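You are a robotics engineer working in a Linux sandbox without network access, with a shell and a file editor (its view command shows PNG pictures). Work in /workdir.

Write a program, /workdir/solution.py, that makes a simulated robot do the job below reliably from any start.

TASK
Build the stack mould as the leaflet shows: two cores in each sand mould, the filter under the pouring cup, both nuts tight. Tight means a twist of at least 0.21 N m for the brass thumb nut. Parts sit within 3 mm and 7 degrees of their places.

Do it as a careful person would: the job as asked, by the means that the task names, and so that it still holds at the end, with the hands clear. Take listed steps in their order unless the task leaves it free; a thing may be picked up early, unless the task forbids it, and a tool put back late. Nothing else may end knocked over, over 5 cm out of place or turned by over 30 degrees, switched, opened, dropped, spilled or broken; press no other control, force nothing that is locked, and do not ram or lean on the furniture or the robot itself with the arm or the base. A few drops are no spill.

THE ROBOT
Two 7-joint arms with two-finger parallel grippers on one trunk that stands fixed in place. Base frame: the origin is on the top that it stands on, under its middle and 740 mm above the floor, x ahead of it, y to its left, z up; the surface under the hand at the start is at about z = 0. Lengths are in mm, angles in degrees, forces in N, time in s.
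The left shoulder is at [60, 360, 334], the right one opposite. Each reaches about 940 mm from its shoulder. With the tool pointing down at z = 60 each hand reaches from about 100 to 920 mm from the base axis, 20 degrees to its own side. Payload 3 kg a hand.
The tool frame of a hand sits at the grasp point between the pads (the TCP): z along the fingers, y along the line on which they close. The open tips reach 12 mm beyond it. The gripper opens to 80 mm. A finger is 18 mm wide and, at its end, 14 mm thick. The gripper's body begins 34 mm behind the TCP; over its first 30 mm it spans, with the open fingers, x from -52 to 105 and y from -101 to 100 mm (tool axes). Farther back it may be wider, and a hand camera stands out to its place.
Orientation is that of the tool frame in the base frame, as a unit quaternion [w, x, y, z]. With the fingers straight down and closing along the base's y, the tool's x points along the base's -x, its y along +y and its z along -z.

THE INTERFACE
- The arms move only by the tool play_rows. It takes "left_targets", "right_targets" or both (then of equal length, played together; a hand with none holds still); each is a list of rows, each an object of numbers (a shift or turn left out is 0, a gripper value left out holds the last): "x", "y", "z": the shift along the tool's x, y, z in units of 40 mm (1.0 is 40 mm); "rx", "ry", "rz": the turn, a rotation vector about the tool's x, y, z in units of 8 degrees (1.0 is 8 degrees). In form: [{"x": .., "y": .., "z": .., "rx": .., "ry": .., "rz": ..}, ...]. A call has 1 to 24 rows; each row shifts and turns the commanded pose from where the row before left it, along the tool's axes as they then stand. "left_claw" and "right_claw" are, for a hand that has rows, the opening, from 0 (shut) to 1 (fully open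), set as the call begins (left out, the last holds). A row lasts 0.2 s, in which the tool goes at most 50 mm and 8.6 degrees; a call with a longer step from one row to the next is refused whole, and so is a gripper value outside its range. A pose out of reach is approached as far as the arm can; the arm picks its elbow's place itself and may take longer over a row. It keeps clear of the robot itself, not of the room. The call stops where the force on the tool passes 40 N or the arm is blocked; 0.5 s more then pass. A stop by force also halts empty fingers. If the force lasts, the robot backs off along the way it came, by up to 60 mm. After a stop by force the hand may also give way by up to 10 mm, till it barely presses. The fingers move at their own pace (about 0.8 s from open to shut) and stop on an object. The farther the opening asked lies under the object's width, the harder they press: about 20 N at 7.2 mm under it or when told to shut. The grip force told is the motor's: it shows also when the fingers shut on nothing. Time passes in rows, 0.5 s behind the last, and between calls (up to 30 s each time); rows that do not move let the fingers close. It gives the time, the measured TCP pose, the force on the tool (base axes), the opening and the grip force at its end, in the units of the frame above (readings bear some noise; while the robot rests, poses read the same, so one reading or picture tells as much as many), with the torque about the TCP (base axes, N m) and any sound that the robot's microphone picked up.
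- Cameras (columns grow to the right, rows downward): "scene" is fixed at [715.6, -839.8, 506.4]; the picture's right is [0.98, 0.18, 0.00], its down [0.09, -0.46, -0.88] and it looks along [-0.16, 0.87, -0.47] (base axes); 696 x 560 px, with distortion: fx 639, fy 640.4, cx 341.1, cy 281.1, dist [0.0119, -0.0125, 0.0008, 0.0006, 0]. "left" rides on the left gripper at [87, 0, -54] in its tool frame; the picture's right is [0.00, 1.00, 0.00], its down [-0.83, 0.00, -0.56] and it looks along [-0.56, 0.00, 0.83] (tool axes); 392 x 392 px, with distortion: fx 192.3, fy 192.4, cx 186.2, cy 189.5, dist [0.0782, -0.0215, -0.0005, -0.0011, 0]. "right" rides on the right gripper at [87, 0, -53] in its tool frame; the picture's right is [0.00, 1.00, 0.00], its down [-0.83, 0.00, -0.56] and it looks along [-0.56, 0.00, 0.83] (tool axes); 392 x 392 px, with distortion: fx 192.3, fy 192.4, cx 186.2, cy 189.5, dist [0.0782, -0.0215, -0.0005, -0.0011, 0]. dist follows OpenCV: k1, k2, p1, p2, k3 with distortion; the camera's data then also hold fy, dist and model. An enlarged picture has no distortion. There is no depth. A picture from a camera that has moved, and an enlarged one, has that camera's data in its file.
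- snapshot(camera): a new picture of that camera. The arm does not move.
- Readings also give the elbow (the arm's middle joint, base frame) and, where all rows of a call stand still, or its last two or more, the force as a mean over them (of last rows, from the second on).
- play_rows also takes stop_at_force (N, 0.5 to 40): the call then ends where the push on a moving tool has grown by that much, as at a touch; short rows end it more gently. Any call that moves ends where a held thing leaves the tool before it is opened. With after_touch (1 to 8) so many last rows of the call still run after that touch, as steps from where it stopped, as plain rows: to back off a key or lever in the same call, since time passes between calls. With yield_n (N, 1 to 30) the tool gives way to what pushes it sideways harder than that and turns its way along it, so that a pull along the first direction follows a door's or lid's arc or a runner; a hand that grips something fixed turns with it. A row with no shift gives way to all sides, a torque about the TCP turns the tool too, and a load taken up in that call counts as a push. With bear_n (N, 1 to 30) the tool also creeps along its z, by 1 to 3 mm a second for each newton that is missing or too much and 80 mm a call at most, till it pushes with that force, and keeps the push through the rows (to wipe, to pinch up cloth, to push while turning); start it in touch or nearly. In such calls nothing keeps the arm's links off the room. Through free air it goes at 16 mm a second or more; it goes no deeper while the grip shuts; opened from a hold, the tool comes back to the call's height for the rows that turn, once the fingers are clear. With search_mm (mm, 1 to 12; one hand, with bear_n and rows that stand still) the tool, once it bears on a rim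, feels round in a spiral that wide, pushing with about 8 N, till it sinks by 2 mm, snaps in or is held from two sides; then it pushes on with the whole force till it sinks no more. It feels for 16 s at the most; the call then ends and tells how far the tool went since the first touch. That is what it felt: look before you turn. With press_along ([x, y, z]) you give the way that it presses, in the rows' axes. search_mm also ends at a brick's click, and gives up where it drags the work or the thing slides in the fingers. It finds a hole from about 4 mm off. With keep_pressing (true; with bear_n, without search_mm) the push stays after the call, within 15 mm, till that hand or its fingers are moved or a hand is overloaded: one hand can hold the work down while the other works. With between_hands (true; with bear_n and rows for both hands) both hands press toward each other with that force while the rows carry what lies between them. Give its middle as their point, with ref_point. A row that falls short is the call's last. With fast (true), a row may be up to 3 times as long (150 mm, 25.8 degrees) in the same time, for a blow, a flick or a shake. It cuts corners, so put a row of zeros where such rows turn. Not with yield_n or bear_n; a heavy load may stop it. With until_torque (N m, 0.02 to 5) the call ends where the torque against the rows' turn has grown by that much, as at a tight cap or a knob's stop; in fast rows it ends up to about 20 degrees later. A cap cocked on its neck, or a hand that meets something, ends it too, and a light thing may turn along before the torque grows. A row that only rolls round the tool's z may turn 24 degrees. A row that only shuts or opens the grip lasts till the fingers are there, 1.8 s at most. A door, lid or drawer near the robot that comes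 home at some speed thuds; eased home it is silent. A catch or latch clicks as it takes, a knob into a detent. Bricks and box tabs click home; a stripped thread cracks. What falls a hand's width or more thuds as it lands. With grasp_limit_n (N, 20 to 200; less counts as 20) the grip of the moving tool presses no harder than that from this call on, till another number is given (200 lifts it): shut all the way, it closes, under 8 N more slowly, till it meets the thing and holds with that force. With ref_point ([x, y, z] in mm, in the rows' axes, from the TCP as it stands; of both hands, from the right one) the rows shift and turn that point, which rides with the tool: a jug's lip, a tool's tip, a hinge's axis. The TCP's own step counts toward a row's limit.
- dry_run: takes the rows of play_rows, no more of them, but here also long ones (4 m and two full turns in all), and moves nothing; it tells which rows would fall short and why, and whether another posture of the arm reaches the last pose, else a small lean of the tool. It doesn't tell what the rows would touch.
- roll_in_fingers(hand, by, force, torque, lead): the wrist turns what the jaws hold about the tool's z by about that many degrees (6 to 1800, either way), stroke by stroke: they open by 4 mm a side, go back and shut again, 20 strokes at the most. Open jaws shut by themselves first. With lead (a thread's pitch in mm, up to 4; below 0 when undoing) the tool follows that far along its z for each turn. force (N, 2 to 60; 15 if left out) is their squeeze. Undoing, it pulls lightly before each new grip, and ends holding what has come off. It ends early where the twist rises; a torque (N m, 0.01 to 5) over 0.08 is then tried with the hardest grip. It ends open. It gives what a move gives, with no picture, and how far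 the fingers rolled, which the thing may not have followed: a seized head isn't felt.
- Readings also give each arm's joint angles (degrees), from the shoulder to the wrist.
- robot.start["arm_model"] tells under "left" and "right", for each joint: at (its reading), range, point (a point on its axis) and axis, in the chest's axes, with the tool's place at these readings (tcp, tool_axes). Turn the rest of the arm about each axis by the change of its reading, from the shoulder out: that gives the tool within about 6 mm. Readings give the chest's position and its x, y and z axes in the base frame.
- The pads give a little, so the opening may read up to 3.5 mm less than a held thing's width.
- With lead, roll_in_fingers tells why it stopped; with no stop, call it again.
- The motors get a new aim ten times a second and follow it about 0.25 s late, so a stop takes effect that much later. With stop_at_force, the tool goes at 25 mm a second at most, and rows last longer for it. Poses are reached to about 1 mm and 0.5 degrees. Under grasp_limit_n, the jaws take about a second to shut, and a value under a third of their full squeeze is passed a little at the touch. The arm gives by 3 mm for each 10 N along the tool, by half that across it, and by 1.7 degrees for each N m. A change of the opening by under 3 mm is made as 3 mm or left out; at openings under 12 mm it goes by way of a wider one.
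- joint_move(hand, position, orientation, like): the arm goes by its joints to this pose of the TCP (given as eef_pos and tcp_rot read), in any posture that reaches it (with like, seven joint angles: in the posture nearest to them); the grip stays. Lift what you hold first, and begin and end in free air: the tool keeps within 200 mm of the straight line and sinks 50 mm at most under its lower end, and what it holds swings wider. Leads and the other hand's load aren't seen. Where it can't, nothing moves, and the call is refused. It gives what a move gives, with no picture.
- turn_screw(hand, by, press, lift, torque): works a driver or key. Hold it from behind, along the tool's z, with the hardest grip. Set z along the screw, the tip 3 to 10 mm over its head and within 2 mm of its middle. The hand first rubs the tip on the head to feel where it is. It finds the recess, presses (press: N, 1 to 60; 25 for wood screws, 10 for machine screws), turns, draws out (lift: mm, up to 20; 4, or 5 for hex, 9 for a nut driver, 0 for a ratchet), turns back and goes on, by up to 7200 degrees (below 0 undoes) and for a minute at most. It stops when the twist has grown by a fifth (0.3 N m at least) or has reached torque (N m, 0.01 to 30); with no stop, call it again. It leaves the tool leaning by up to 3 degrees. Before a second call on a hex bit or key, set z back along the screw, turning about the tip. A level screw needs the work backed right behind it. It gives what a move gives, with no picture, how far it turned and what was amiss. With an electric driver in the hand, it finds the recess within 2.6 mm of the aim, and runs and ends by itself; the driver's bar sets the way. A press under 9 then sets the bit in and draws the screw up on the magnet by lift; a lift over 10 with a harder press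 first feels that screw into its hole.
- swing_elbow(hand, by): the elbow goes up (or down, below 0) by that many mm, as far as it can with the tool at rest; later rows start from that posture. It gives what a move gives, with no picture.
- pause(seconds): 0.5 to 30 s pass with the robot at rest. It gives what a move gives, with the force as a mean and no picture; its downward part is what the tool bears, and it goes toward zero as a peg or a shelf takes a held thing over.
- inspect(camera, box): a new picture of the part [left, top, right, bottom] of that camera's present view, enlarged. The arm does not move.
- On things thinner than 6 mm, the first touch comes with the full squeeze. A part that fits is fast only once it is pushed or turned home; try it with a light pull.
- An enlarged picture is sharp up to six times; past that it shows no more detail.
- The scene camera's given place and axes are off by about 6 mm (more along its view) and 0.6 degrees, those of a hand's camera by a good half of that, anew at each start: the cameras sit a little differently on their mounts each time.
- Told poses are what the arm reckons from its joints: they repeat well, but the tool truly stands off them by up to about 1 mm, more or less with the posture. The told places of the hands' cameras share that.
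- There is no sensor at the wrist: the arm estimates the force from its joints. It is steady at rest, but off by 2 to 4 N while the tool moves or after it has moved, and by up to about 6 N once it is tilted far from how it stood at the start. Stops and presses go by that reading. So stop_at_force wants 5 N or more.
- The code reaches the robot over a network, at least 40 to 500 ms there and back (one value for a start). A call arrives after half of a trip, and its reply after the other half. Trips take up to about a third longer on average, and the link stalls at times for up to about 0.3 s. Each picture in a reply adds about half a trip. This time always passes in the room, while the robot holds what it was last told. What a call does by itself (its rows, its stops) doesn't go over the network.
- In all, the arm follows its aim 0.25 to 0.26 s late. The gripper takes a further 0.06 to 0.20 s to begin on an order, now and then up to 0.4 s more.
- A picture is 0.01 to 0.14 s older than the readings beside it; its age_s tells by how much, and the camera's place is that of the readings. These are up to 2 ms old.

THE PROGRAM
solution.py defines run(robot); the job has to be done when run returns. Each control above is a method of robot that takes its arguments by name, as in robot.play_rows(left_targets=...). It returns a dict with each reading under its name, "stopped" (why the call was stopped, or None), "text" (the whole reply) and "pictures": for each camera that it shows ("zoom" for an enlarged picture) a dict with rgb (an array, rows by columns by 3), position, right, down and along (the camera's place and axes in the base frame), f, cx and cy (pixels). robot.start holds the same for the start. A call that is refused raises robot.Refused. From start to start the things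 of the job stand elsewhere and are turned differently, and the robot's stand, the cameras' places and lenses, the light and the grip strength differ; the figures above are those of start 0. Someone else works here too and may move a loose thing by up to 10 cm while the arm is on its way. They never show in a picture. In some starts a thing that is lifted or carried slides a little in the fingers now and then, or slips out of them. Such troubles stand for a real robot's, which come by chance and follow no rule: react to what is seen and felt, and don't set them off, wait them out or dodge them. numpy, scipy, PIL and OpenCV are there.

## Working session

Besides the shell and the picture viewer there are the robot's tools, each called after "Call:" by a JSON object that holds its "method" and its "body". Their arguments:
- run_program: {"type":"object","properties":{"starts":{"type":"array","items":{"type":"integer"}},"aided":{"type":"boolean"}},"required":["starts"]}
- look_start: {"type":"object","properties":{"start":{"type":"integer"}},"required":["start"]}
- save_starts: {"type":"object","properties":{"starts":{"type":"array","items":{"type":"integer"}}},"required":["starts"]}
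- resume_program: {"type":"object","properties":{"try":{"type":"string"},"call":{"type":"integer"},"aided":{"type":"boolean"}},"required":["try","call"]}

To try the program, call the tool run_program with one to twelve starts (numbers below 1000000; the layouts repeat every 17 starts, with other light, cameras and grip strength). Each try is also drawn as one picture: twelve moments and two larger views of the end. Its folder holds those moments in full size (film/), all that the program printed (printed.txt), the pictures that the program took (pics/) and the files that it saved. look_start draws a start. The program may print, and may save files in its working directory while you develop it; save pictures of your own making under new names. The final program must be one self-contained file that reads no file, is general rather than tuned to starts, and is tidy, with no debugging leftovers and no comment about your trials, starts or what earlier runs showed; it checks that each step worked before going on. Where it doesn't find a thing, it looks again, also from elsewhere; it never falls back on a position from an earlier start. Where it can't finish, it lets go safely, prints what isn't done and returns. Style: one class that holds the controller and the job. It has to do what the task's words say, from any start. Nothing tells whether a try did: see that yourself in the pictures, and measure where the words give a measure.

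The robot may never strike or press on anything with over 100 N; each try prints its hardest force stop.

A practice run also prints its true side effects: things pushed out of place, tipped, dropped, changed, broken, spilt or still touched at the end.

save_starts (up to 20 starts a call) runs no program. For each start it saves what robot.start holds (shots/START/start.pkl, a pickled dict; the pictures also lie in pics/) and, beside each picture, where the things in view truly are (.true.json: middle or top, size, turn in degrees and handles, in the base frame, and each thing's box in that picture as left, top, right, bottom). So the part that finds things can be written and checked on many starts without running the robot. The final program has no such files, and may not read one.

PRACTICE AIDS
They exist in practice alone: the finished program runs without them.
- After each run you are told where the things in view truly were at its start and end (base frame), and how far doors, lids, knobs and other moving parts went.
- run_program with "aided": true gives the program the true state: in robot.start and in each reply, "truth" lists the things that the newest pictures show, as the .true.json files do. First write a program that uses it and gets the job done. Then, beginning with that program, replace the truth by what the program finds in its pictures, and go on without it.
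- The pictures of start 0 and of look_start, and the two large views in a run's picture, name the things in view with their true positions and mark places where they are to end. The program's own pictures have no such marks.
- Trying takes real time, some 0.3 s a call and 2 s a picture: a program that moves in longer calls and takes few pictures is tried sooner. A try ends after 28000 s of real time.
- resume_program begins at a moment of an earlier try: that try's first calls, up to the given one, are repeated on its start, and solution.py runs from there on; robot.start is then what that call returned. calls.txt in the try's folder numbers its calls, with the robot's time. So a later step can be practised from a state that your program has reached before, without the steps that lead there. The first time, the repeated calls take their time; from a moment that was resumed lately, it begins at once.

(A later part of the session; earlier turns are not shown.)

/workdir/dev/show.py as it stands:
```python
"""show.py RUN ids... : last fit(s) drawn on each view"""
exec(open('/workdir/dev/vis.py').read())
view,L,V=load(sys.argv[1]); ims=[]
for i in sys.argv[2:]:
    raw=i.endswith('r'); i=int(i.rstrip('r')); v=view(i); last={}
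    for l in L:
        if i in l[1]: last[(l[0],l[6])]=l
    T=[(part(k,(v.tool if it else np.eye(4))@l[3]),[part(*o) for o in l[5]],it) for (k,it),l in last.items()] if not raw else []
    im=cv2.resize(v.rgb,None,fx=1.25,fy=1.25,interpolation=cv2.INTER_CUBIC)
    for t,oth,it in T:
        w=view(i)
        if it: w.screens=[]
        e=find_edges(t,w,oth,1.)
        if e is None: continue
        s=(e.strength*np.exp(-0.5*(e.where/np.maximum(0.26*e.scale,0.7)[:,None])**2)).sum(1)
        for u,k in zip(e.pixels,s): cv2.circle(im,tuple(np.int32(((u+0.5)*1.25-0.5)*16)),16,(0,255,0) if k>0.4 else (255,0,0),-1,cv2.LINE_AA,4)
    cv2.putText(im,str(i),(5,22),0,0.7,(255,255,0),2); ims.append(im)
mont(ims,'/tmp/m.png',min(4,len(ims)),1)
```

```bash
cd /workdir; cut -c1-230 runs/040_start128/printed.txt | head -70
```

```text
STEP 21 cover 0 call 612 t 1093 real 1277
  PLAN 7.1s cover [521.  179.4  23.6] yaw 146.8 lean 8.9 s0.55 left final False w56 c8.6 [595.5 130.7  38. ] tw 35 tilt 28 roll -0 -> [618.7 261.4  63. ] tw 67 tilt 28 roll -0
      #614 t1103 l n9 [595.  131.3 157.6] e[-0.5  0.6 -1.2] r0.3 F[-2.  0. -1.] M[-0.07 -0.25 -0.19] w67.8 g0.0 q[  5  36  24  94 -17  82   1] sag7  
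      #615 t1105 l n5 [595.1 131.  110.4] e[-0.4  0.3 -0.5] r0.3 F[-3. -2. -0.] M[ 0.08 -0.17  0.01] w67.8 g0.0 q[  6  40  23  94 -18  77   2] sag8  
   confirm v0 True cover [521.7 178.4  24.2] yaw 146.9 lean 17.5 s0.55 moved [ 0.7 -1.   0.6] sup [0.84] | true [521.0, 177.0, 24.0] 147.0 18
      #617 t1108 l n9 [596.9 131.5  67. ] e[-0.2  0.4  0.6] r0.1 F[-1.  2.  0.] M[-0.41 -0.21  0.19] w67.8 g0.1 q[  1  47  25  91 -16  75  -4] sag11  
   confirm v1 True cover [521.8 178.3  24.2] yaw 146.9 lean 18.1 s0.55 moved [ 0.1 -0.1  0. ] sup [0.82 0.74] | true [521.0, 177.0, 24.0] 147.0 18
      #619 t1110 l n3 [597.6 131.3  55.1] e[ 0.3  0.1 -0.4] r0.2 F[-3.  1. -0.] M[-0.28 -0.37  0.05] w67.8 g0.0 q[  2  48  25  91 -16  74  -4] sag12  
      #620 t1112 l n6 [597.5 131.5  39.3] e[0.2 0.3 0.6] r0.2 F[-2. -1. -0.] M[-0.19 -0.31 -0.04] w67.8 g0.1 q[  2  50  24  90 -16  73  -4] sag13  
      #621 t1114 l n1 [597.5 131.5  40.6] e[0.  0.  1.3] r0.3 F[-1. -2.  2.] M[-0.07 -0.37 -0.15] w55.9 g27.7 q[  2  50  25  90 -16  73  -4] sag13  
      #622 t1116 l n7 [597.5 131.4  65.2] e[ 0.  -0.1 -0.4] r0.3 F[-2.  2. -4.] M[-0.23 -0.44 -0.33] w55.9 g28.6 q[  1  48  25  91 -15  75  -4] sag12  
      #623 t1117 l n1 [597.5 131.3  65.1] e[ 0.  -0.2 -0.5] r0.4 F[-1.  2. -4.] M[-0.26 -0.44 -0.3 ] w55.9 g27.7 q[  2  48  25  91 -15  75  -4] sag12  
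      #624 t1118 l n1 [597.5 131.7  65.4] e[ 0.   0.2 -0.2] r0.2 F[-1.  1. -4.] M[-0.07 -0.34 -0.16] w55.9 g27.9 q[  2  47  25  91 -15  75  -4] sag12  
      #625 t1122 l n12 [615.7 172.9  65.3] e[-0.6  0.3 -0.3] r0.5 F[-4.  1. -4.] M[-0.05 -0.49 -0.12] w55.9 g27.8 q[-3 47 23 92 -9 73  2] sag10  
      #626 t1125 l n12 [623.9 218.3  65.9] e[-0.1 -0.2  0.3] r0.4 F[-2.  0. -0.] M[-0.05 -0.45  0.2 ] w55.9 g27.8 q[-8 44 21 95 -3 69  8] sag8  
      #627 t1128 l n12 [619.4 262.9  66. ] e[-0.2 -0.5  0.4] r0.2 F[-2. -0. -3.] M[-0.28 -0.42  0.14] w55.9 g27.4 q[-13  41  20 102   4  64  12] sag6  
      #628 t1130 l n17 [619.3 262.6  56.8] e[-0.1 -0.3 32.8] r0.3 F[-3.  0. -2.] M[-0.12 -0.53  0.19] w55.9 g27.9 q[-12  42  20 102   3  63  12] sag7 stopped in row 6 (left hand): TOUCH 
      #629 t1131 l n1 [619.4 262.7  57.4] e[0.1 0.1 0.6] r0.3 F[-3.  1.  2.] M[-0.25 -0.61 -0.06] w67.8 g0.0 q[-12  42  20 102   3  63  12] sag6  
      #630 t1133 l n4 [619.  263.1  92.2] e[-0.4  0.4 -0.2] r0.2 F[-2.  0. -1.] M[-0.29 -0.29 -0.07] w67.8 g0.1 q[-13  38  20 103   4  66  12] sag6  
STEP 21 cover 0 call 630 t 1133 real 1363
  PLAN 0.4s cover [532.7 242.2  40.4] yaw -168.1 lean 18.0 s0.00 left final True w56 c7.2 [531.8 244.9  49.1] tw 70 tilt 7 roll -18 -> [462.4 124.4 150.2] tw 52 tilt 10 roll 0
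      #632 t1137 l n10 [461.5 125.  274.1] e[-0.9  0.6  0.1] r0.2 F[-2.  0. -1.] M[-0.25 -0.3  -0.03] w70.9 g0.1 q[ -3  -6  33 131   4  64   4] sag1  
   holder v2 base [463.5 124.7  97. ] yaw 156.4 lean 0.0 s0.53 moved [1.11 0.29 0.01] sup [0.85 0.85] | true [463.0, 124.0, 97.0] 157.0 0
      #634 t1139 l n4 [461.8 125.3 224. ] e[ 0.3  0.3 -0.1] r0.0 F[-3. -2. -1.] M[ 0.04 -0.43 -0.15] w70.9 g0.1 q[ -3   0  33 134   2  56   6] sag1  
   holder v3 base [463.8 124.7  96.9] yaw 156.4 lean 0.0 s0.53 moved [ 0.3   0.02 -0.15] sup [0.77 0.8 ] | true [463.0, 124.0, 97.0] 157.0 0
      #636 t1143 l n7 [531.9 245.6 144.5] e[0.1 0.7 0. ] r0.2 F[-4.  0.  0.] M[-0.21 -0.46  0.14] w70.9 g0.0 q[-14  10  24 139  27  36  -3] sag1  
   confirm v4 False cover [532.7 242.2  40.4] yaw -168.1 lean 18.0 s0.00 moved [0. 0. 0.] sup [0.16] | true [536.0, 241.0, 22.0] -167.0 0
      #641 t1146 l n5 [476.3 270.9 148.1] e[-0.4 -0.4 -0.4] r0.3 F[-3. -1. -2.] M[ 0.13 -0.43 -0.05] w79.8 g0.1 q[ -9   1  21 149   4  35  29] sag1  
      #643 t1150 l n8 [686.6 249.6 109.4] e[-0.2 -0.8 -0.9] r0.2 F[-4.  1.  0.] M[-0.37 -0.44  0.26] w79.8 g0.0 q[ -6  64  19  54   4 104  29] sag5  
      #645 t1154 l n14 [574.9 304.8 148.5] e[ 0.2  0.4 -0. ] r0.2 F[-2.  1. -1.] M[-0.23 -0.1  -0.13] w79.8 g0.0 q[-23  15  30 131 -18  41 -39] sag3  
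   study v7 True cover [532.7 242.2  40.4] yaw -168.1 lean 18.0 s0.00 -> cover [536.4 242.6  21.8] yaw -167.3 lean 0.0 s0.65 | true [536.0, 241.0, 22.0] -167.0 0
STEP 21 cover 0 call 646 t 1154 real 1391
  PLAN 0.4s cover [536.4 242.6  21.8] yaw -167.3 lean 0.0 s0.65 left final True w56 c5.4 [536.4 242.6  31.6] tw -108 tilt -15 roll -0 -> [463.8 124.7 150.7] tw -128 tilt -15 roll 0
      #648 t1162 l n21 [464.3 124.5 275.4] e[ 0.5 -0.2  1.4] r0.3 F[-2.  0. -1.] M[-0.2  -0.42  0.01] w69.7 g0.0 q[ -18   -2   47  127    4   70 -176] sag0  
   holder v8 base [462.8 123.4  97.1] yaw 156.5 lean 0.0 s0.53 moved [-1.03 -1.36  0.23] sup [0.67 0.67] | true [463.0, 124.0, 97.0] 157.0 0
      #650 t1164 l n4 [464.2 124.5 225.9] e[-0.1  0.   0.5] r0.2 F[-4.  0. -1.] M[-0.33 -0.52  0.03] w69.7 g0.0 q[ -17    4   47  130   -1   63 -173] sag0  
   holder v9 base [462.7 123.7  96.9] yaw 156.5 lean 0.0 s0.53 moved [-0.05  0.28 -0.24] sup [0.62 0.62] | true [463.0, 124.0, 97.0] 157.0 0
      #652 t1168 l n8 [536.8 243.4 158.2] e[ 0.4  0.8 -0.1] r0.0 F[-4. -1.  1.] M[ 0.05 -0.42  0.02] w69.7 g0.1 q[ -27   16   39  129   -4   53 -152] sag5  
      #653 t1169 l n5 [536.5 242.4 101. ] e[ 0.1 -0.2  0.2] r0.1 F[-2. -1. -0.] M[-0.13 -0.32  0.09] w69.7 g0.0 q[ -24   24   36  129  -11   46 -148] sag9  
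   confirm v10 True cover [536.1 241.5  22. ] yaw -167.4 lean 0.5 s0.65 moved [-0.3 -1.1  0.2] sup [0.83] | true [536.0, 241.0, 22.0] -167.0 0
      #655 t1173 l n9 [536.1 241.1  56.6] e[-0.  -0.3  0.6] r0.2 F[-2. -1. -0.] M[-0.06 -0.38 -0.07] w69.7 g0.2 q[ -21   30   32  128  -16   41 -145] sag12  
   confirm v11 True cover [536.3 241.4  22.3] yaw -167.4 lean 0.2 s0.65 moved [ 0.2 -0.1  0.3] sup [0.81 0.79] | true [536.0, 241.0, 22.0] -167.0 0
      #657 t1174 l n2 [536.9 241.2  46.5] e[ 0.6 -0.2 -0.1] r0.1 F[-2.  1. -0.] M[-0.38 -0.38 -0.08] w69.7 g0.2 q[ -21   31   31  128  -16   40 -145] sag13  
      #658 t1176 l n5 [536.3 241.7  33.2] e[0.  0.3 1.1] r0.2 F[-3.  1. -1.] M[-0.39 -0.46  0.09] w69.7 g0.0 q[ -20   33   30  127  -17   39 -144] sag14  
      #659 t1178 l n1 [536.2 241.8  33. ] e[-0.1  0.1 -0.2] r0.1 F[-3.  1. -0.] M[-0.32 -0.47  0.07] w55.9 g28.2 q[ -20   33   30  127  -17   39 -144] sag14  
      #660 t1179 l n3 [535.4 242.1  48.1] e[-0.8  0.3 -0.9] r0.0 F[-3.  0. -5.] M[-0.13 -0.39 -0.1 ] w55.9 g28.0 q[ -21   31   32  128  -16   40 -145] sag12  
      #661 t1183 l n12 [462.4 124.5 239. ] e[-0.3  0.8  0.4] r0.4 F[-3.  2. -4.] M[-0.32 -0.42 -0.02] w55.9 g27.9 q[ -21    2   51  129    0   64 -173] sag1  
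   held v12 turn 0.2 shift [-0.42  0.66  0.02] sup [0.8] cover [461.8 124.1 228.4] yaw 156.8 lean 0.2 s0.00 | true [463.0, 124.0, 228.0] 157.0 0
      #663 t1185 l n4 [463.5 124.1 224.8] e[0.1 0.  0.3] r0.2 F[-1. -0. -4.] M[-0.08 -0.14 -0.07] w55.9 g27.9 q[ -21    4   51  130   -2   62 -172] sag0  
      #664 t1186 l n1 [463.2 124.1 220.6] e[-0.2  0.   0.6] r0.2 F[-1. -0. -4.] M[-0.06 -0.19 -0.05] w55.9 g28.3 q[ -21    5   51  130   -2   62 -172] sag1  
      #665 t1188 l n7 [463.7 123.9 210. ] e[ 0.3 -0.2  0.5] r0.2 F[-2.  2. -4.] M[-0.36 -0.31 -0.02] w55.9 g28.1 q[ -20    6   50  131   -4   60 -171] sag2  
   held v13 turn 0.0 shift [-0.03  0.    0.02] sup [0.81] cover [463.  123.5 199.4] yaw 156.3 lean 0.1 s0.00 | true [464.0, 123.0, 199.0] 157.0 0
   ledge 65 r0 True h58.5
      #667 t1190 l n3 [463.1 124.  193.6] e[-0.3 -0.1  0.1] r0.4 F[-4.  0. -4.] M[-0.08 -0.3  -0.02] w55.9 g28.3 q[ -20    9   50  131   -6   58 -169] sag3  
      #668 t1192 l n6 [462.8 124.4 183.3] e[-0.6  0.3  0.3] r0.2 F[-3.  1. -4.] M[-0.4  -0.47  0.16] w55.9 g27.9 q[ -19   10   49  132   -7   57 -168] sag4  
   held v14 turn 1.4 shift [-0.63  0.    0.27] sup [0.9] cover [461.5 124.3 172.6] yaw 156.3 lean 1.4 s0.00 | true [463.0, 123.0, 172.0] 156.0 2
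   ledge 38.5 r0 True h31.7
      #670 t1194 l n3 [463.6 123.8 164.2] e[-0.2 -0.1 -0.9] r0.5 F[-5.  2. -4.] M[-0.11 -0.44  0.11] w55.9 g28.0 q[ -18   13   48  133  -10   53 -166] sag5  
      #671 t1196 l n6 [463.3 123.5 158.8] e[-0.5 -0.4  4.2] r0.2 F[-3.  0. -4.] M[-0.08 -0.45  0.17] w55.9 g27.9 q[ -18   13   48  133  -10   52 -166] sag5 stopped in row 6 (left hand): TOUCH 
   !measure_held: the cover is not seen in the fingers
Trying again: the cover is not seen in the fingers
      #673 t1199 l n1 [463.3 123.7 158.3] e[ 0.   0.2 -0.5] r0.1 F[-6.  0. -4.] M[-0.02 -0.32  0.07] w55.9 g28.3 q[ -18   13   48  133  -10   52 -166] sag5  
      #674 t1201 l n9 [463.3 124.  197.9] e[ 0.   0.3 -0.4] r0.3 F[-2.  1. -6.] M[-0.12 -0.11  0.16] w55.9 g27.9 q[ -20    7   50  132   -4   57 -170] sag1  
      #675 t1204 l n9 [536.9 242.4 176.4] e[-0.1  0.2 -0.5] r0.2 F[-2. -0. -4.] M[-0.22 -0.34 -0.1 ] w55.9 g27.9 q[ -26   12   39  129   -3   54 -153] sag3  
      #676 t1207 l n9 [537.7 242.7  62.5] e[ 0.7  0.5 -0.5] r0.2 F[-2.  2. -3.] M[-0.39 -0.44  0.05] w55.9 g28.2 q[ -20   28   31  129  -15   40 -146] sag10  
   held v16 turn 0.6 shift [ 0.47 -0.04 -0.14] sup [0.78] cover [537.5 242.1  51.8] yaw -167.8 lean 0.7 s0.00 | true [538.0, 242.0, 51.0] -167.0 1
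      #678 t1209 l n5 [537.  241.   37.7] e[ 0.  -1.2 -0.3] r0.3 F[-3.  1. -4.] M[-0.42 -0.37  0.07] w55.9 g27.9 q[ -19   32   29  128  -17   38 -144] sag12  
      #679 t1211 l n5 [537.1 241.5  32.8] e[ 0.1 -0.7  1.3] r0.3 F[-2. -1. -1.] M[ 0.02 -0.45  0.2 ] w55.9 g28.2 q[ -19   32   29  128  -17   37 -144] sag12 stopped in row 5 (left hand): TOUCH 
      #680 t1212 l n1 [537.  241.5  32.9] e[-0.1  0.   0.1] r0.6 F[-2.  1.  0.] M[-0.22 -0.42  0.18] w69.9 g0.1 q[ -19   32   29  128  -17   37 -144] sag12  
      #681 t1214 l n4 [536.7 241.8  68.4] e[-0.3  0.3  0.5] r0.0 F[-2.  0. -2.] M[-0.28 -0.38  0.02] w69.9 g0.0 q[ -21   27   32  130  -14   40 -146] sag10  
```

```bash
cd /workdir; grep -v "^      #" runs/042_start133/printed.txt | cut -c1-250 | grep -v "^     \(mould\|core\|base\|cover\|plate\|nut\|cup\|collar\|filter\)" | head -90
```

```text
STEP 21 core 37 call 524 t 948 real 1007
   !plan: no core is found that can be gripped
Trying again: no core is found that can be gripped
   study v26 True core [ 123.5 -274.1   20. ] yaw -23.4 lean 82.6 s0.70 -> core [ 120.4 -273.3    8.2] yaw -29.4 lean 88.6 s0.65 | true [121.0, -274.0, 8.0] -30.0 90
   study v29 True nut [860.2 256.7  20.2] yaw -9.0 lean 1.5 s0.54 -> nut [861.8 256.3  18.3] yaw -7.4 lean 0.6 s0.74 
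  SURVEY missing [] t 1041.3
STEP 21 core 37 call 577 t 1041 real 1133
      dry_run left hand would fall short: row 1, 2, 3, 4 (row 1: the arm would meet the other arm; short by 31.0 mm and 1.0 degrees; another posture of the arm reaches the last pose)
      dry_run left hand would fall short: row 1, 2, 3, 4 (row 1: the arm would meet the other arm; short by 36.0 mm and 1.0 degrees; another posture of the arm reaches the last pose)
      dry_run left hand would fall short: row 1, 2, 3, 4 (row 1: the arm would meet the other arm; short by 33.0 mm and 1.0 degrees; another posture of the arm reaches the last pose)
      dry_run left hand would fall short: row 1, 2, 3, 4 (row 1: the arm would meet the other arm; short by 31.0 mm and 1.0 degrees; another posture of the arm reaches the last pose)
      dry_run left hand would fall short: row 1, 2, 3 (row 1: the arm would meet the other arm; short by 37.0 mm and 1.0 degrees; another posture of the arm reaches the last pose)
      dry_run left hand would fall short: row 1, 2, 3 (row 1: the arm would meet the other arm; short by 40.0 mm and 1.0 degrees; another posture of the arm reaches the last pose)
      dry_run left hand would fall short: row 1, 2, 3 (row 1: the arm would meet the other arm; short by 39.0 mm and 1.0 degrees; another posture of the arm reaches the last pose)
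      dry_run left hand would fall short: row 2, 3, 4, 5 (row 2: the arm would meet the robot's body; short by 73.0 mm and 0.0 degrees; no clear posture reaches the last pose from here)
      dry_run left hand would fall short: row 4, 5 (row 4: the arm would meet the other arm; short by 29.0 mm and 0.0 degrees; no clear posture reaches the last pose from here; it does with the tool turned by [-15.0, 26.0, 0.0] degrees about the base
      dry_run left hand would fall short: row 1, 2, 3, 4, 5 (row 1: the arm would meet the other arm; short by 37.0 mm and 1.0 degrees; no clear posture reaches the last pose from here)
      dry_run left hand would fall short: row 1, 2, 3, 4, 5 (row 1: the arm would meet the other arm; short by 16.0 mm and 0.0 degrees; no clear posture reaches the last pose from here; it does with the tool turned by [-21.0, 21.0, 0.0] degrees about
      dry_run left hand would fall short: row 1, 2, 3, 4, 5 (row 1: the arm would meet the other arm; short by 45.0 mm and 1.0 degrees; no clear posture reaches the last pose from here; it does with the tool turned by [-21.0, 21.0, 0.0] degrees about
      dry_run left hand would fall short: row 1, 2, 3, 4, 5 (row 1: the arm would meet the other arm; short by 20.0 mm and 1.0 degrees; no clear posture reaches the last pose from here; it does with the tool turned by [-26.0, 15.0, 0.0] degrees about
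      dry_run left hand would fall short: row 1, 2, 3, 4, 5 (row 1: the arm would meet the other arm; short by 31.0 mm and 1.0 degrees; no clear posture reaches the last pose from here)
      dry_run left hand would fall short: row 2, 3, 4, 5, 6 (row 2: the arm would meet the other arm; short by 42.0 mm and 7.0 degrees; no clear posture reaches the last pose from here)
      dry_run left hand would fall short: row 2, 3, 4, 5, 6 (row 2: the arm would meet the other arm; short by 12.0 mm and 2.0 degrees; no clear posture reaches the last pose from here)
      dry_run left hand would fall short: row 2, 4, 5, 6 (row 2: the arm would meet the other arm; short by 9.0 mm and 2.0 degrees; no clear posture reaches the last pose from here; it does with the tool turned by [-8.0, 29.0, 0.0] degrees about the 
   !plan: no core is found that can be gripped
Trying again: no core is found that can be gripped
   study v56 True core [ 122.8 -271.1   19.6] yaw -3.3 lean 39.2 s0.66 -> core [ 120.5 -273.5    8.3] yaw -29.3 lean 88.9 s0.66 | true [121.0, -274.0, 8.0] -30.0 90
  SURVEY missing [] t 1132.9
STEP 21 core 37 call 634 t 1133 real 1279
      dry_run right hand would fall short: row 2, 3, 4, 5 (row 2: the arm would meet the robot's body; short by 143.0 mm and 0.0 degrees; another posture of the arm reaches the last pose)
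      dry_run left hand would fall short: row 2, 3, 4, 5 (row 2: the arm would meet the other arm; short by 57.0 mm and 9.0 degrees; another posture of the arm reaches the last pose)
      dry_run left hand would fall short: row 2, 3, 4, 5 (row 2: the arm would meet the other arm; short by 62.0 mm and 10.0 degrees; another posture of the arm reaches the last pose)
      dry_run left hand would fall short: row 2, 3, 4, 5 (row 2: the arm would meet the other arm; short by 67.0 mm and 11.0 degrees; another posture of the arm reaches the last pose)
      dry_run left hand would fall short: row 2, 3, 4, 5 (row 2: the arm would meet the other arm; short by 65.0 mm and 10.0 degrees; another posture of the arm reaches the last pose)
      dry_run left hand would fall short: row 2, 3, 4, 5 (row 2: the arm would meet the other arm; short by 70.0 mm and 11.0 degrees; another posture of the arm reaches the last pose)
      dry_run right hand would fall short: row 2, 3 (row 2: the arm would meet the robot's body; short by 142.0 mm and 0.0 degrees; another posture of the arm reaches the last pose)
      dry_run left hand would fall short: row 2, 3, 4, 5, 6 (row 2: the arm would meet the other arm; short by 16.0 mm and 3.0 degrees; no clear posture reaches the last pose from here)
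      dry_run left hand would fall short: row 2, 4, 5, 6 (row 2: the arm would meet the other arm; short by 16.0 mm and 3.0 degrees; no clear posture reaches the last pose from here; it does with the tool turned by [-28.0, 8.0, 8.0] degrees about the
      dry_run left hand would fall short: row 2, 3, 4, 5, 6 (row 2: the arm would meet the other arm; short by 53.0 mm and 10.0 degrees; no clear posture reaches the last pose from here)
      dry_run left hand would fall short: row 2, 3, 4, 5, 6 (row 2: the arm would meet the other arm; short by 63.0 mm and 11.0 degrees; no clear posture reaches the last pose from here; it does with the tool turned by [-22.0, 21.0, 0.0] degrees abou
      dry_run left hand would fall short: row 2, 3, 4, 5, 6 (row 2: the arm would meet the other arm; short by 60.0 mm and 10.0 degrees; no clear posture reaches the last pose from here; it does with the tool turned by [-22.0, 21.0, 0.0] degrees abou
      dry_run left hand would fall short: row 2, 3, 4, 5, 6 (row 2: the arm would meet the other arm; short by 52.0 mm and 8.0 degrees; no clear posture reaches the last pose from here; it does with the tool turned by [-26.0, 15.0, 0.0] degrees about
      dry_run left hand would fall short: row 2, 3, 4, 5, 6 (row 2: the arm would meet the other arm; short by 46.0 mm and 10.0 degrees; no clear posture reaches the last pose from here)
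      dry_run left hand would fall short: row 1, 2, 3, 4, 5 (row 1: the arm would meet the other arm; short by 51.0 mm and 3.0 degrees; no clear posture reaches the last pose from here)
      dry_run left hand would fall short: row 1, 2, 3, 4, 5 (row 1: the arm would meet the other arm; short by 49.0 mm and 3.0 degrees; no clear posture reaches the last pose from here)
      dry_run left hand would fall short: row 1, 2, 3, 4, 5 (row 1: the arm would meet the other arm; short by 42.0 mm and 3.0 degrees; no clear posture reaches the last pose from here; it does with the tool turned by [-8.0, 29.0, 0.0] degrees about 
   !plan: no core is found that can be gripped
Trying again: no core is found that can be gripped
   study v83 True core [ 122.  -273.1   20.3] yaw -27.9 lean 91.2 s0.67 -> core [ 120.4 -273.4    8. ] yaw -33.2 lean 92.8 s0.63 | true [121.0, -274.0, 8.0] -30.0 90
   study v86 True nut [714.9 175.5  20.5] yaw -2.2 lean 8.2 s0.46 -> nut [715.2 176.5  18.5] yaw 3.7 lean 0.8 s0.71 
  SURVEY missing [] t 1246.5
STEP 21 core 37 call 705 t 1246 real 1435
      dry_run left hand would fall short: row 1, 2, 3, 4 (row 1: the arm would meet the other arm; short by 53.0 mm and 2.0 degrees; another posture of the arm reaches the last pose)
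      dry_run left hand would fall short: row 1, 2, 3, 4 (row 1: the arm would meet the other arm; short by 48.0 mm and 2.0 degrees; another posture of the arm reaches the last pose)
      dry_run left hand would fall short: row 1, 2, 3, 4 (row 1: the arm would meet the other arm; short by 54.0 mm and 2.0 degrees; another posture of the arm reaches the last pose)
      dry_run left hand would fall short: row 1, 2, 3, 4 (row 1: the arm would meet the other arm; short by 57.0 mm and 2.0 degrees; another posture of the arm reaches the last pose)
      dry_run left hand would fall short: row 1, 2, 3, 4 (row 1: the arm would meet the other arm; short by 58.0 mm and 2.0 degrees; another posture of the arm reaches the last pose)
      dry_run left hand would fall short: row 1, 2, 3, 4 (row 1: the arm would meet the other arm; short by 55.0 mm and 2.0 degrees; another posture of the arm reaches the last pose)
      dry_run left hand would fall short: row 1, 2, 3, 4 (row 1: the arm would meet the other arm; short by 61.0 mm and 3.0 degrees; another posture of the arm reaches the last pose)
      dry_run left hand would fall short: row 1, 2, 3, 4 (row 1: the arm would meet the other arm; short by 60.0 mm and 3.0 degrees; another posture of the arm reaches the last pose)
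      dry_run left hand would fall short: row 1, 3, 4, 5 (row 1: the arm would meet the other arm; short by 16.0 mm and 1.0 degrees; no clear posture reaches the last pose from here; it does with the tool turned by [-13.0, 27.0, 0.0] degrees about th
      dry_run left hand would fall short: row 1, 2, 3, 4, 5 (row 1: the arm would meet the other arm; short by 18.0 mm and 2.0 degrees; no clear posture reaches the last pose from here)
      dry_run left hand would fall short: row 1, 2, 3, 4, 5 (row 1: the arm would meet the other arm; short by 50.0 mm and 4.0 degrees; no clear posture reaches the last pose from here)
      dry_run left hand would fall short: row 1, 2, 3, 4, 5 (row 1: the arm would meet the other arm; short by 47.0 mm and 3.0 degrees; no clear posture reaches the last pose from here; it does with the tool turned by [-29.0, 3.0, 8.0] degrees about 
      dry_run left hand would fall short: row 1, 2, 3, 4, 5 (row 1: the arm would meet the other arm; short by 56.0 mm and 4.0 degrees; no clear posture reaches the last pose from here; it does with the tool turned by [-20.0, 22.0, 0.0] degrees about
      dry_run left hand would fall short: row 1, 2, 3, 4, 5 (row 1: the arm would meet the other arm; short by 40.0 mm and 2.0 degrees; no clear posture reaches the last pose from here; it does with the tool turned by [-25.0, 16.0, 0.0] degrees about
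      dry_run left hand would fall short: row 2, 3, 4, 5, 6 (row 2: the arm would meet the other arm; short by 51.0 mm and 8.0 degrees; no clear posture reaches the last pose from here; it does with the tool turned by [-6.0, 29.0, 0.0] degrees about 
      dry_run left hand would fall short: row 1, 2, 3, 4, 5 (row 1: the arm would meet the other arm; short by 37.0 mm and 1.0 degrees; no clear posture reaches the last pose from here; it does with the tool turned by [-28.0, 9.0, 0.0] degrees about 
      dry_run left hand would fall short: row 2, 3, 4, 5, 6 (row 2: the arm would meet the other arm; short by 37.0 mm and 6.0 degrees; no clear posture reaches the last pose from here; it does with the tool turned by [-6.0, 29.0, 0.0] degrees about 
   !plan: no core is found that can be gripped
Trying again: no core is found that can be gripped
   study v113 True core [ 123.3 -273.7   20. ] yaw -22.0 lean 80.0 s0.69 -> core [ 120.5 -273.4    8.1] yaw -29.7 lean 88.6 s0.63 | true [121.0, -274.0, 8.0] -30.0 90
    swing_elbow 19 t 1351.3 [804.5, 300.4, 92.7] elbow [358.0, 365.9, 467.0] q [  -5   52   14   78  -19   50 -117] None None None 
   study v116 True nut [859.6 256.3  19.9] yaw 12.5 lean 2.6 s0.54 -> nut [862.1 256.   18.8] yaw 3.3 lean 2.3 s0.63 
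   study v119 True collar [820.9 208.9  21.1] yaw -16.8 lean 48.9 s0.52 -> collar [822.1 208.7  17.1] yaw -0.2 lean 0.5 s0.66 
   study v122 True cup [781.9 130.9  38.6] yaw 4.0 lean 0.5 s0.50 -> cup [782.9 130.6  36.7] yaw 0.0 lean 0.0 s0.67 
  SURVEY missing [] t 1381.5
STEP 21 core 37 call 793 t 1382 real 1623
      dry_run left hand would fall short: row 1, 2, 3, 4 (row 1: the arm would meet the other arm; short by 56.0 mm and 2.0 degrees; another posture of the arm reaches the last pose)
      dry_run left hand would fall short: row 1, 2, 3, 4 (row 1: the arm would meet the other arm; short by 62.0 mm and 3.0 degrees; another posture of the arm reaches the last pose)
      dry_run left hand would fall short: row 1, 2, 3, 4 (row 1: the arm would meet the other arm; short by 58.0 mm and 2.0 degrees; another posture of the arm reaches the last pose)
      dry_run left hand would fall short: row 1, 2, 3, 4 (row 1: the arm would meet the other arm; short by 61.0 mm and 3.0 degrees; another posture of the arm reaches the last pose)
      dry_run left hand would fall short: row 1, 2, 3, 4 (row 1: the arm would meet the other arm; short by 64.0 mm and 3.0 degrees; another posture of the arm reaches the last pose)
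      dry_run left hand would fall short: row 1, 2, 3, 4 (row 1: the arm would meet the other arm; short by 65.0 mm and 3.0 degrees; another posture of the arm reaches the last pose)
      dry_run left hand would fall short: row 1, 2, 3, 4, 5 (row 1: the arm would meet the other arm; short by 24.0 mm and 1.0 degrees; no clear posture reaches the last pose from here)
      dry_run left hand would fall short: row 1, 2, 3, 4, 5 (row 1: the arm would meet the other arm; short by 21.0 mm and 1.0 degrees; no clear posture reaches the last pose from here; it does with the tool turned by [-28.0, 8.0, 8.0] degrees about 
      dry_run left hand would fall short: row 1, 2, 3, 4, 5 (row 1: the arm would meet the other arm; short by 56.0 mm and 2.0 degrees; no clear posture reaches the last pose from here; it does with the tool turned by [-15.0, 26.0, 0.0] degrees about
      dry_run left hand would fall short: row 1, 2, 3, 4, 5 (row 1: the arm would meet the other arm; short by 51.0 mm and 2.0 degrees; no clear posture reaches the last pose from here; it does with the tool turned by [-29.0, 1.0, 8.0] degrees about 
      dry_run left hand would fall short: row 1, 2, 3, 4, 5 (row 1: the arm would meet the other arm; short by 63.0 mm and 3.0 degrees; no clear posture reaches the last pose from here; it does with the tool turned by [-21.0, 21.0, 0.0] degrees about
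      dry_run left hand would fall short: row 1, 2, 3, 4, 5 (row 1: the arm would meet the other arm; short by 46.0 mm and 2.0 degrees; no clear posture reaches the last pose from here; it does with the tool turned by [-26.0, 15.0, 0.0] degrees about
```

```bash
cd /workdir; python dev/show.py 040_start128 12 14 15 15r; sed -n 70,200p runs/040_start128/printed.txt | grep -v "^     \(mould\|core\|base\|cover\|plate\|nut\|cup\|collar\|filter\)" | cut -c1-200 | tail -52
```

```text
      #681 t1214 l n4 [536.7 241.8  68.4] e[-0.3  0.3  0.5] r0.0 F[-2.  0. -2.] M[-0.28 -0.38  0.02] w69.9 g0.0 q[ -21   27   32  130  -14   40 -146] sag10  
      #682 t1220 l n24 [484.5 378.2 440.5] e[-0.   0.8 -0.3] r0.2 F[-2. -1. -0.] M[-0.1  -0.11 -0.05] w80.0 g0.0 q[-47 -16  39 113   7  98 -10] sag5  
      #689 t1225 l n8 [695.  337.2 440.5] e[ 0.5 -0.2 -0.3] r0.1 F[-4. -1. -3.] M[-0.02 -0.2  -0.08] w80.0 g0.0 q[-20  39  42  51 -21 116  12] sag11  
      #696 t1232 l n12 [399.3 470.2 330.4] e[-0.7  0.2  0.4] r0.4 F[-0.  1. -1.] M[-0.4  -0.16  0.06] w80.0 g0.0 q[-47 -38  26 151  18  65 -33] sag14  
      #697 t1236 r n12 [ 293.4 -182.5  441.2] e[-0.6 -0.   0.4] r0.2 F[2. 0. 2.] M[-0.03  0.01 -0.1 ] w80.0 g0.1 q[  5 -40  18 135  18 102  18] sag9  
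      #704 t1242 r n11 [ 604.1 -121.7  441. ] e[0.1 0.8 0.2] r0.2 F[1. 2. 2.] M[-0.23  0.06  0.  ] w80.0 g0.1 q[  4  21  22  74   0 104  26] sag2  
      #711 t1279 r n14 [ 399.5 -469.6  329.6] e[-0.5  0.4 -0.4] r0.4 F[2. 2. 1.] M[-0.04  0.31 -0.05] w80.0 g0.1 q[-16 -34  -2 152  -1  62 -17] sag0  
      #715 t1285 l n18 [796.3 165.  102.5] e[ 0.5  0.8 -0.1] r0.2 F[-2.  0. -2.] M[-0.05 -0.24 -0.03] w80.0 g0.1 q[ -4  65  34  57 -33  72   9] sag18  
    swing_elbow 18 t 1286.3 [796.4, 165.2, 102.5] elbow [371.9, 312.8, 417.0] q [  3  61  20  58 -19  69   5] None None None 
      #717 t1288 l n3 [795.7 164.8  87.8] e[-0.1  0.6  0.4] r0.3 F[-4.  1. -0.] M[-0.26 -0.53  0.01] w80.0 g0.0 q[  4  63  20  58 -20  68   5] sag7  
      #719 t1293 l n18 [835.8 208.8  86.9] e[-0.3  0.6 -0.5] r0.2 F[-2. -2. -3.] M[ 0.12 -0.24  0.04] w80.0 g0.0 q[  -5   67   31   56  -37   62 -112] sag17  
      #721 t1296 l n7 [814.3 111.1  87.7] e[-0.6 -0.8  0.3] r0.3 F[-2.  0. -2.] M[-0.26 -0.33 -0.02] w80.0 g0.0 q[  -1   68   37   57  -41   61 -144] sag22  
    swing_elbow 22 t 1297.2 [815.1, 111.9, 87.3] elbow [371.0, 287.9, 405.0] q [   9   63   17   58  -20   57 -151] None None None 
   study v43 True nut [822.6 189.1  14.7] yaw 7.5 lean 1.7 s0.49 -> nut [823.1 190.1  18.3] yaw 3.0 lean 1.5 s0.72 
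  SURVEY missing [] t 1297.2
STEP 21 cover 0 call 723 t 1297 real 1639
  PLAN 0.5s cover [536.1 240.8  20.3] yaw 13.0 lean 1.1 s0.79 left final True w56 c7.3 [516.7 236.5  32.1] tw 73 tilt 31 roll -1 -> [443.8 131.4 152.5] tw 52 tilt 30 roll 0
      #725 t1305 l n22 [443.7 131.6 273.8] e[-0.1  0.2 -0.2] r0.1 F[-2.  0. -1.] M[-0.1  -0.23 -0.01] w69.9 g0.1 q[ 32   5  -3 119   3  86   5] sag1  
   holder v44 base [463.8 124.9  96.6] yaw 156.5 lean 0.0 s0.53 moved [ 1.62  1.39 -0.27] sup [0.8 0.8] | true [463.0, 124.0, 97.0] 157.0 0
      #727 t1308 l n4 [443.6 131.8 223.9] e[-0.1  0.2  0.1] r0.2 F[-4.  0.  1.] M[-0.29 -0.43 -0.05] w69.9 g0.0 q[ 32   8  -2 122   3  79   4] sag1  
   holder v45 base [464.  124.8  96.3] yaw 156.5 lean 0.0 s0.53 moved [ 0.2  -0.08 -0.24] sup [0.76 0.78] | true [463.0, 124.0, 97.0] 157.0 0
      #729 t1311 l n7 [517.2 237.5 184.6] e[ 0.5  1.  -0.1] r0.3 F[-3. -1.  0.] M[-0.12 -0.3   0.05] w69.9 g0.1 q[ 21  15 -11 120  16  74  14] sag1  
      #730 t1313 l n7 [516.8 236.8 102.4] e[0.1 0.3 0. ] r0.3 F[-1.  0. -0.] M[-0.1  -0.17  0.01] w69.9 g0.1 q[ 22  24 -12 121  19  65  10] sag2  
   confirm v46 True cover [538.  242.5  21.9] yaw 12.8 lean 0.7 s0.79 moved [1.9 1.7 1.6] sup [0.77] | true [537.0, 241.0, 22.0] -167.0 0
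      #732 t1316 l n9 [518.1 237.9  58.4] e[-0.3 -0.3 -0.3] r0.3 F[-2.  1. -1.] M[-0.17 -0.59  0.12] w69.9 g0.1 q[ 22  30 -11 120  20  60   9] sag2  
   confirm v47 True cover [537.9 242.4  21.9] yaw 12.9 lean 0.5 s0.79 moved [-0.1 -0.2  0. ] sup [0.73 0.68] | true [537.0, 241.0, 22.0] -167.0 0
      #734 t1318 l n2 [518.3 237.8  48.8] e[-0.1 -0.2  0.1] r0.1 F[-2.  2. -2.] M[-0.11 -0.24  0.24] w69.9 g0.0 q[ 22  31 -11 120  20  59   9] sag2  
      #735 t1320 l n6 [518.4 238.   33.8] e[0.  0.  0.3] r0.1 F[-4. -1. -2.] M[-0.13 -0.42 -0.05] w69.9 g0.0 q[ 22  33 -10 119  21  58   8] sag2  
      #736 t1322 l n1 [518.2 237.9  33.9] e[-0.2 -0.1  0.1] r0.1 F[-5. -0.  0.] M[-0.3  -0.45 -0.06] w55.9 g28.2 q[ 22  33 -10 119  21  58   8] sag2  
      #737 t1324 l n3 [517.7 237.7  49.3] e[-0.5 -0.2 -0.6] r0.2 F[-4. -0. -5.] M[ 0.   -0.29 -0.01] w55.9 g28.0 q[ 22  31 -11 120  20  60   9] sag2  
      #738 t1327 l n12 [444.9 133.6 239.2] e[-0.6  0.7 -0.1] r0.4 F[-1.  3. -5.] M[-0.27 -0.08  0.16] w55.9 g28.2 q[ 32   7  -3 121   3  81   5] sag1  
   held v48 turn 0.1 shift [ 0.12  0.62 -0.26] sup [0.75] cover [463.8 126.2 227.6] yaw -23.4 lean 0.2 s0.00 | true [463.0, 125.0, 228.0] 157.0 1
      #740 t1329 l n4 [445.  132.6 225.3] e[-0.2  0.3  0.3] r0.2 F[-1.  0. -3.] M[-0.1  -0.15  0.01] w55.9 g27.8 q[ 32   8  -2 122   4  79   4] sag0  
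      #741 t1330 l n1 [445.5 132.7 220.8] e[0.3 0.4 0.3] r0.3 F[-2.  2. -3.] M[-0.36 -0.17  0.09] w55.9 g28.3 q[ 32   9  -2 122   4  79   4] sag0  
      #742 t1332 l n7 [445.4 131.5 210.2] e[ 0.2 -0.8  0.2] r0.4 F[-2.  2. -5.] M[-0.34 -0.16  0.15] w55.9 g27.8 q[ 32  10  -2 123   3  77   4] sag1  
   held v49 turn 0.0 shift [-0.02  0.   -0.04] sup [0.74] cover [464.3 123.9 198.6] yaw -23.8 lean 0.2 s0.00 | true [463.0, 123.0, 198.0] 156.0 0
   ledge 65 r0 True h58.2
      #744 t1334 l n3 [445.2 132.1 193.4] e[ 0.1 -0.2 -0.6] r0.2 F[-1. -1. -2.] M[ 0.   -0.26 -0.02] w55.9 g27.9 q[ 32  11  -2 123   4  75   4] sag-0  
      #745 t1336 l n6 [445.1 132.6 183.8] e[-0.   0.3  0.3] r0.2 F[-3.  2. -3.] M[-0.42 -0.32  0.18] w55.9 g28.3 q[ 32  12  -2 124   4  74   4] sag1  
   held v50 turn 0.1 shift [-0.1  0.   0. ] sup [0.75] cover [464.1 125.2 172.1] yaw -23.4 lean 0.2 s0.00 | true [463.0, 124.0, 172.0] 157.0 0
   ledge 38.5 r0 True h31.7
      #747 t1339 l n3 [444.7 132.  165.1] e[-0.3 -0.3 -0.4] r0.2 F[-2.  1. -4.] M[-0.21 -0.23  0.05] w55.9 g27.6 q[ 32  14  -2 124   4  71   4] sag0  
      #748 t1341 l n6 [445.6 132.2 156. ] e[ 0.6 -0.1  1. ] r0.2 F[-3. -0. -5.] M[-0.07 -0.28 -0.01] w55.9 g28.0 q[ 31  15  -2 124   4  70   4] sag0  
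   held v51 turn 0.0 shift [-0.    0.    0.05] sup [0.78] cover [464.6 124.8 144.3] yaw -23.4 lean 0.2 s0.00 | true [463.0, 124.0, 144.0] 157.0 1
   ledge 10.0 r0 True h4.0
      #750 t1343 l n5 [445.1 132.2 153.1] e[ 0.  -0.1  3.6] r0.2 F[-2.  1. -4.] M[-0.21 -0.11  0.13] w55.9 g28.1 q[ 31  15  -2 125   4  70   4] sag0 stopped in row 5 (left hand): TOUCH 
   insert True
      #751 t1344 l n1 [445.2 132.2 153.2] e[0.1 0.  0.1] r0.0 F[-2.  0. -0.] M[-0.14 -0.17  0.13] w69.9 g0.1 q[ 31  15  -2 125   4  70   4] sag0  
      #752 t1346 l n4 [445.2 132.2 188.1] e[ 0.   0.  -0.1] r0.0 F[-3. -1. -3.] M[-0.09 -0.21 -0.13] w69.9 g0.2 q[ 31  12  -2 124   3  74   4] sag0  
   seated v52 True cover [463.9 124.8 141.2] yaw -23.4 lean 0.0 s0.00 off [-0.1 -0.   0.8] sup [0.82] | true [463.0, 124.0, 141.0] 157.0 0
The stack mould is built.
                                                                                                                                                                                                        
```

View /tmp/m.png

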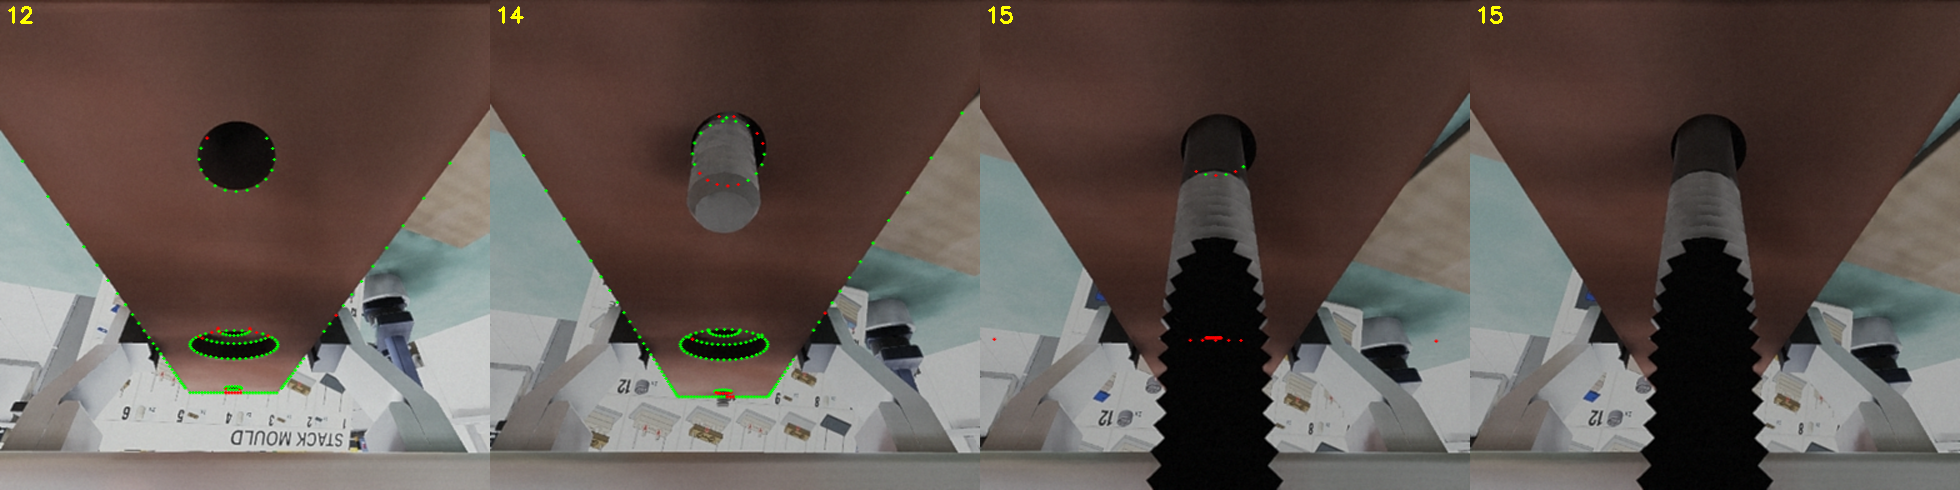

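```bash
cd /workdir; grep -h "PLAN.*\(cover\|plate\)" runs/03[579]_*/printed.txt | awk '{k=$3; for(i=1;i<=NF;i++) if($i=="tilt") t=$(i+1); print k,t}' | sort | uniq -c; cat dev/t_plan.py | head -40; grep -h "Trying" runs/03[579]_*/printed.txt | sort | uniq -c | sort -rn
```

```text
     20 cover 0
     13 cover 10
      1 plate -0
      5 plate -15
     26 plate 0
exec(open('/workdir/dev/vis.py').read())
STEP={'mould':(0,17),'core':(37,31),'cover':(0,129),'filter':(0,147),'plate':(0,153),'collar':(75,161),'nut':(75,173),'cup':(0,153)}
def info(h,p): return f"{p[:3,3].round()} tw {yaw_of(h,p)[1]:.0f} tilt {np.degrees(np.arcsin(p[2,0])):.0f} roll {np.degrees(np.arcsin(p[2,1])):.0f}"
def layout(s):
    S,past,bench,F=pickle.load(open(f'/tmp/sv{s}.pkl','rb'))
    bench=bench_heights(S,past,[f for f in F if f.kind in LONG and f.score>0.4])
    want=dict(base=1,mould=4,cover=1,plate=1,core=8,filter=1,collar=2,nut=2,cup=1)
    for f in F:
        if f.kind in ('core','filter') and middle(f)[0]>750 and middle(f)[1]>0: f.kind='collar'; f.solid=SHAPES['collar']; f.pose=frame((*middle(f)[:2],10))
    F=[f for k,n in want.items() for f in sorted([f for f in F if f.kind==k and (height_at(widened(bench)[-1],middle(f))<50)],key=lambda f:-f.score)[:n]]
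    for f in F:
        if f.kind=='core':
            t=min([t for t in truth(s) if t['name']=='white core'],key=lambda t:norm(middle(f)-t['centre']))
            if norm(middle(f)-t['centre'])<20: f.pose=frame(t['centre'])@spin(t['yaw']-90)@pitch(t['tilt'])@frame((0,0,-12))
    return past,bench,F
if __name__=='__main__':
  for s in map(int,sys.argv[1:]):
    s%=17
    past,bench,F=layout(s); base=F[0]; print('==',s); t0=time.time()
    done=[base]; left=F[1:]
    for n,step in enumerate(leaflet()):
      goal=base.pose@frame((step.x,0,step.z))
      for k in range(3):
        things=sorted((t for t in left if t.kind==step.kind),key=lambda t:norm(middle(t)-goal[:3,3])); P=[]
        for staging in (0,1):
            for t in things:
                room=widened(draw_heights(bench,done+[f for f in left if f is not t]))
                if not staging: P=[p for h in SIDE for p in direct_plans(h,t,goal,room,widened(draw_heights(bench,left)) if t.kind=='mould' else room,[])]
                else: P=[p for h in SIDE for p in (sliding_plans(h,t,room,[]) if t.kind in LONG else staging_plans(h,t,room,past,[]))]
                if P: break
            if P: break
        if not P:
            print(' ',n+1,'NONE',step.kind,[desc(t) for t in things]); left=[f for f in left if not things or f is not things[0]]; break
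        p=min(P,key=lambda p:p.cost)
        if p.cost>6.5 or not p.final: print(f'  {n+1} {t.kind} lean {lean(t.pose):.0f} {p.hand[0]} {"" if p.final else "STAGE"} c{p.cost:.1f}',info(p.hand,p.pick),'->',info(p.hand,p.place))
        if p.final: left=[f for f in left if f is not t]; break
        t.pose=p.place@inv(p.pick)@p.pose
        if lean(t.pose)<60: t.pose=frame((*middle(t)[:2],height_at(bench,middle(t))))
      done.append(part(step.kind,goal))
     50 Trying again: no core is found that can be gripped
     12 Trying again: the core is not in the fingers
     11 Trying again: the mould is not in the fingers
     11 Trying again: no cover is found that can be gripped
     10 Trying again: no nut is found that can be gripped
      7 Trying again: the nut is not in the fingers
      6 Trying again: the core is not where it was
      2 Trying again: the collar is not in the fingers
      2 Trying again: no cup is found that can be gripped
      1 Trying again: the mould is not where it was
      1 Trying again: the mould is not in its place
      1 Trying again: the left camera does not measure a mould
      1 Trying again: the cup is not where it was
      1 Trying again: the cover is not in the fingers
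      1 Trying again: the cover is not in its place
      1 Trying again: the collar is not where it was
      1 Trying again: the base is not where it was
      1 Trying again: stopped in row 9 (left hand): the force on the tool passed its limit at 40 N (the readings are from after the stop); the commanded pose is now the measured one
      1 Trying again: stopped in row 6 (left hand): the force on the tool passed its limit at 44 N (the readings are from after the stop); the commanded pose is now the measured one
      1 Trying again: something is in the way over the collar
      1 Trying again: something is in the way beside the mould
      1 Trying again: something is in the way beside the collar
```

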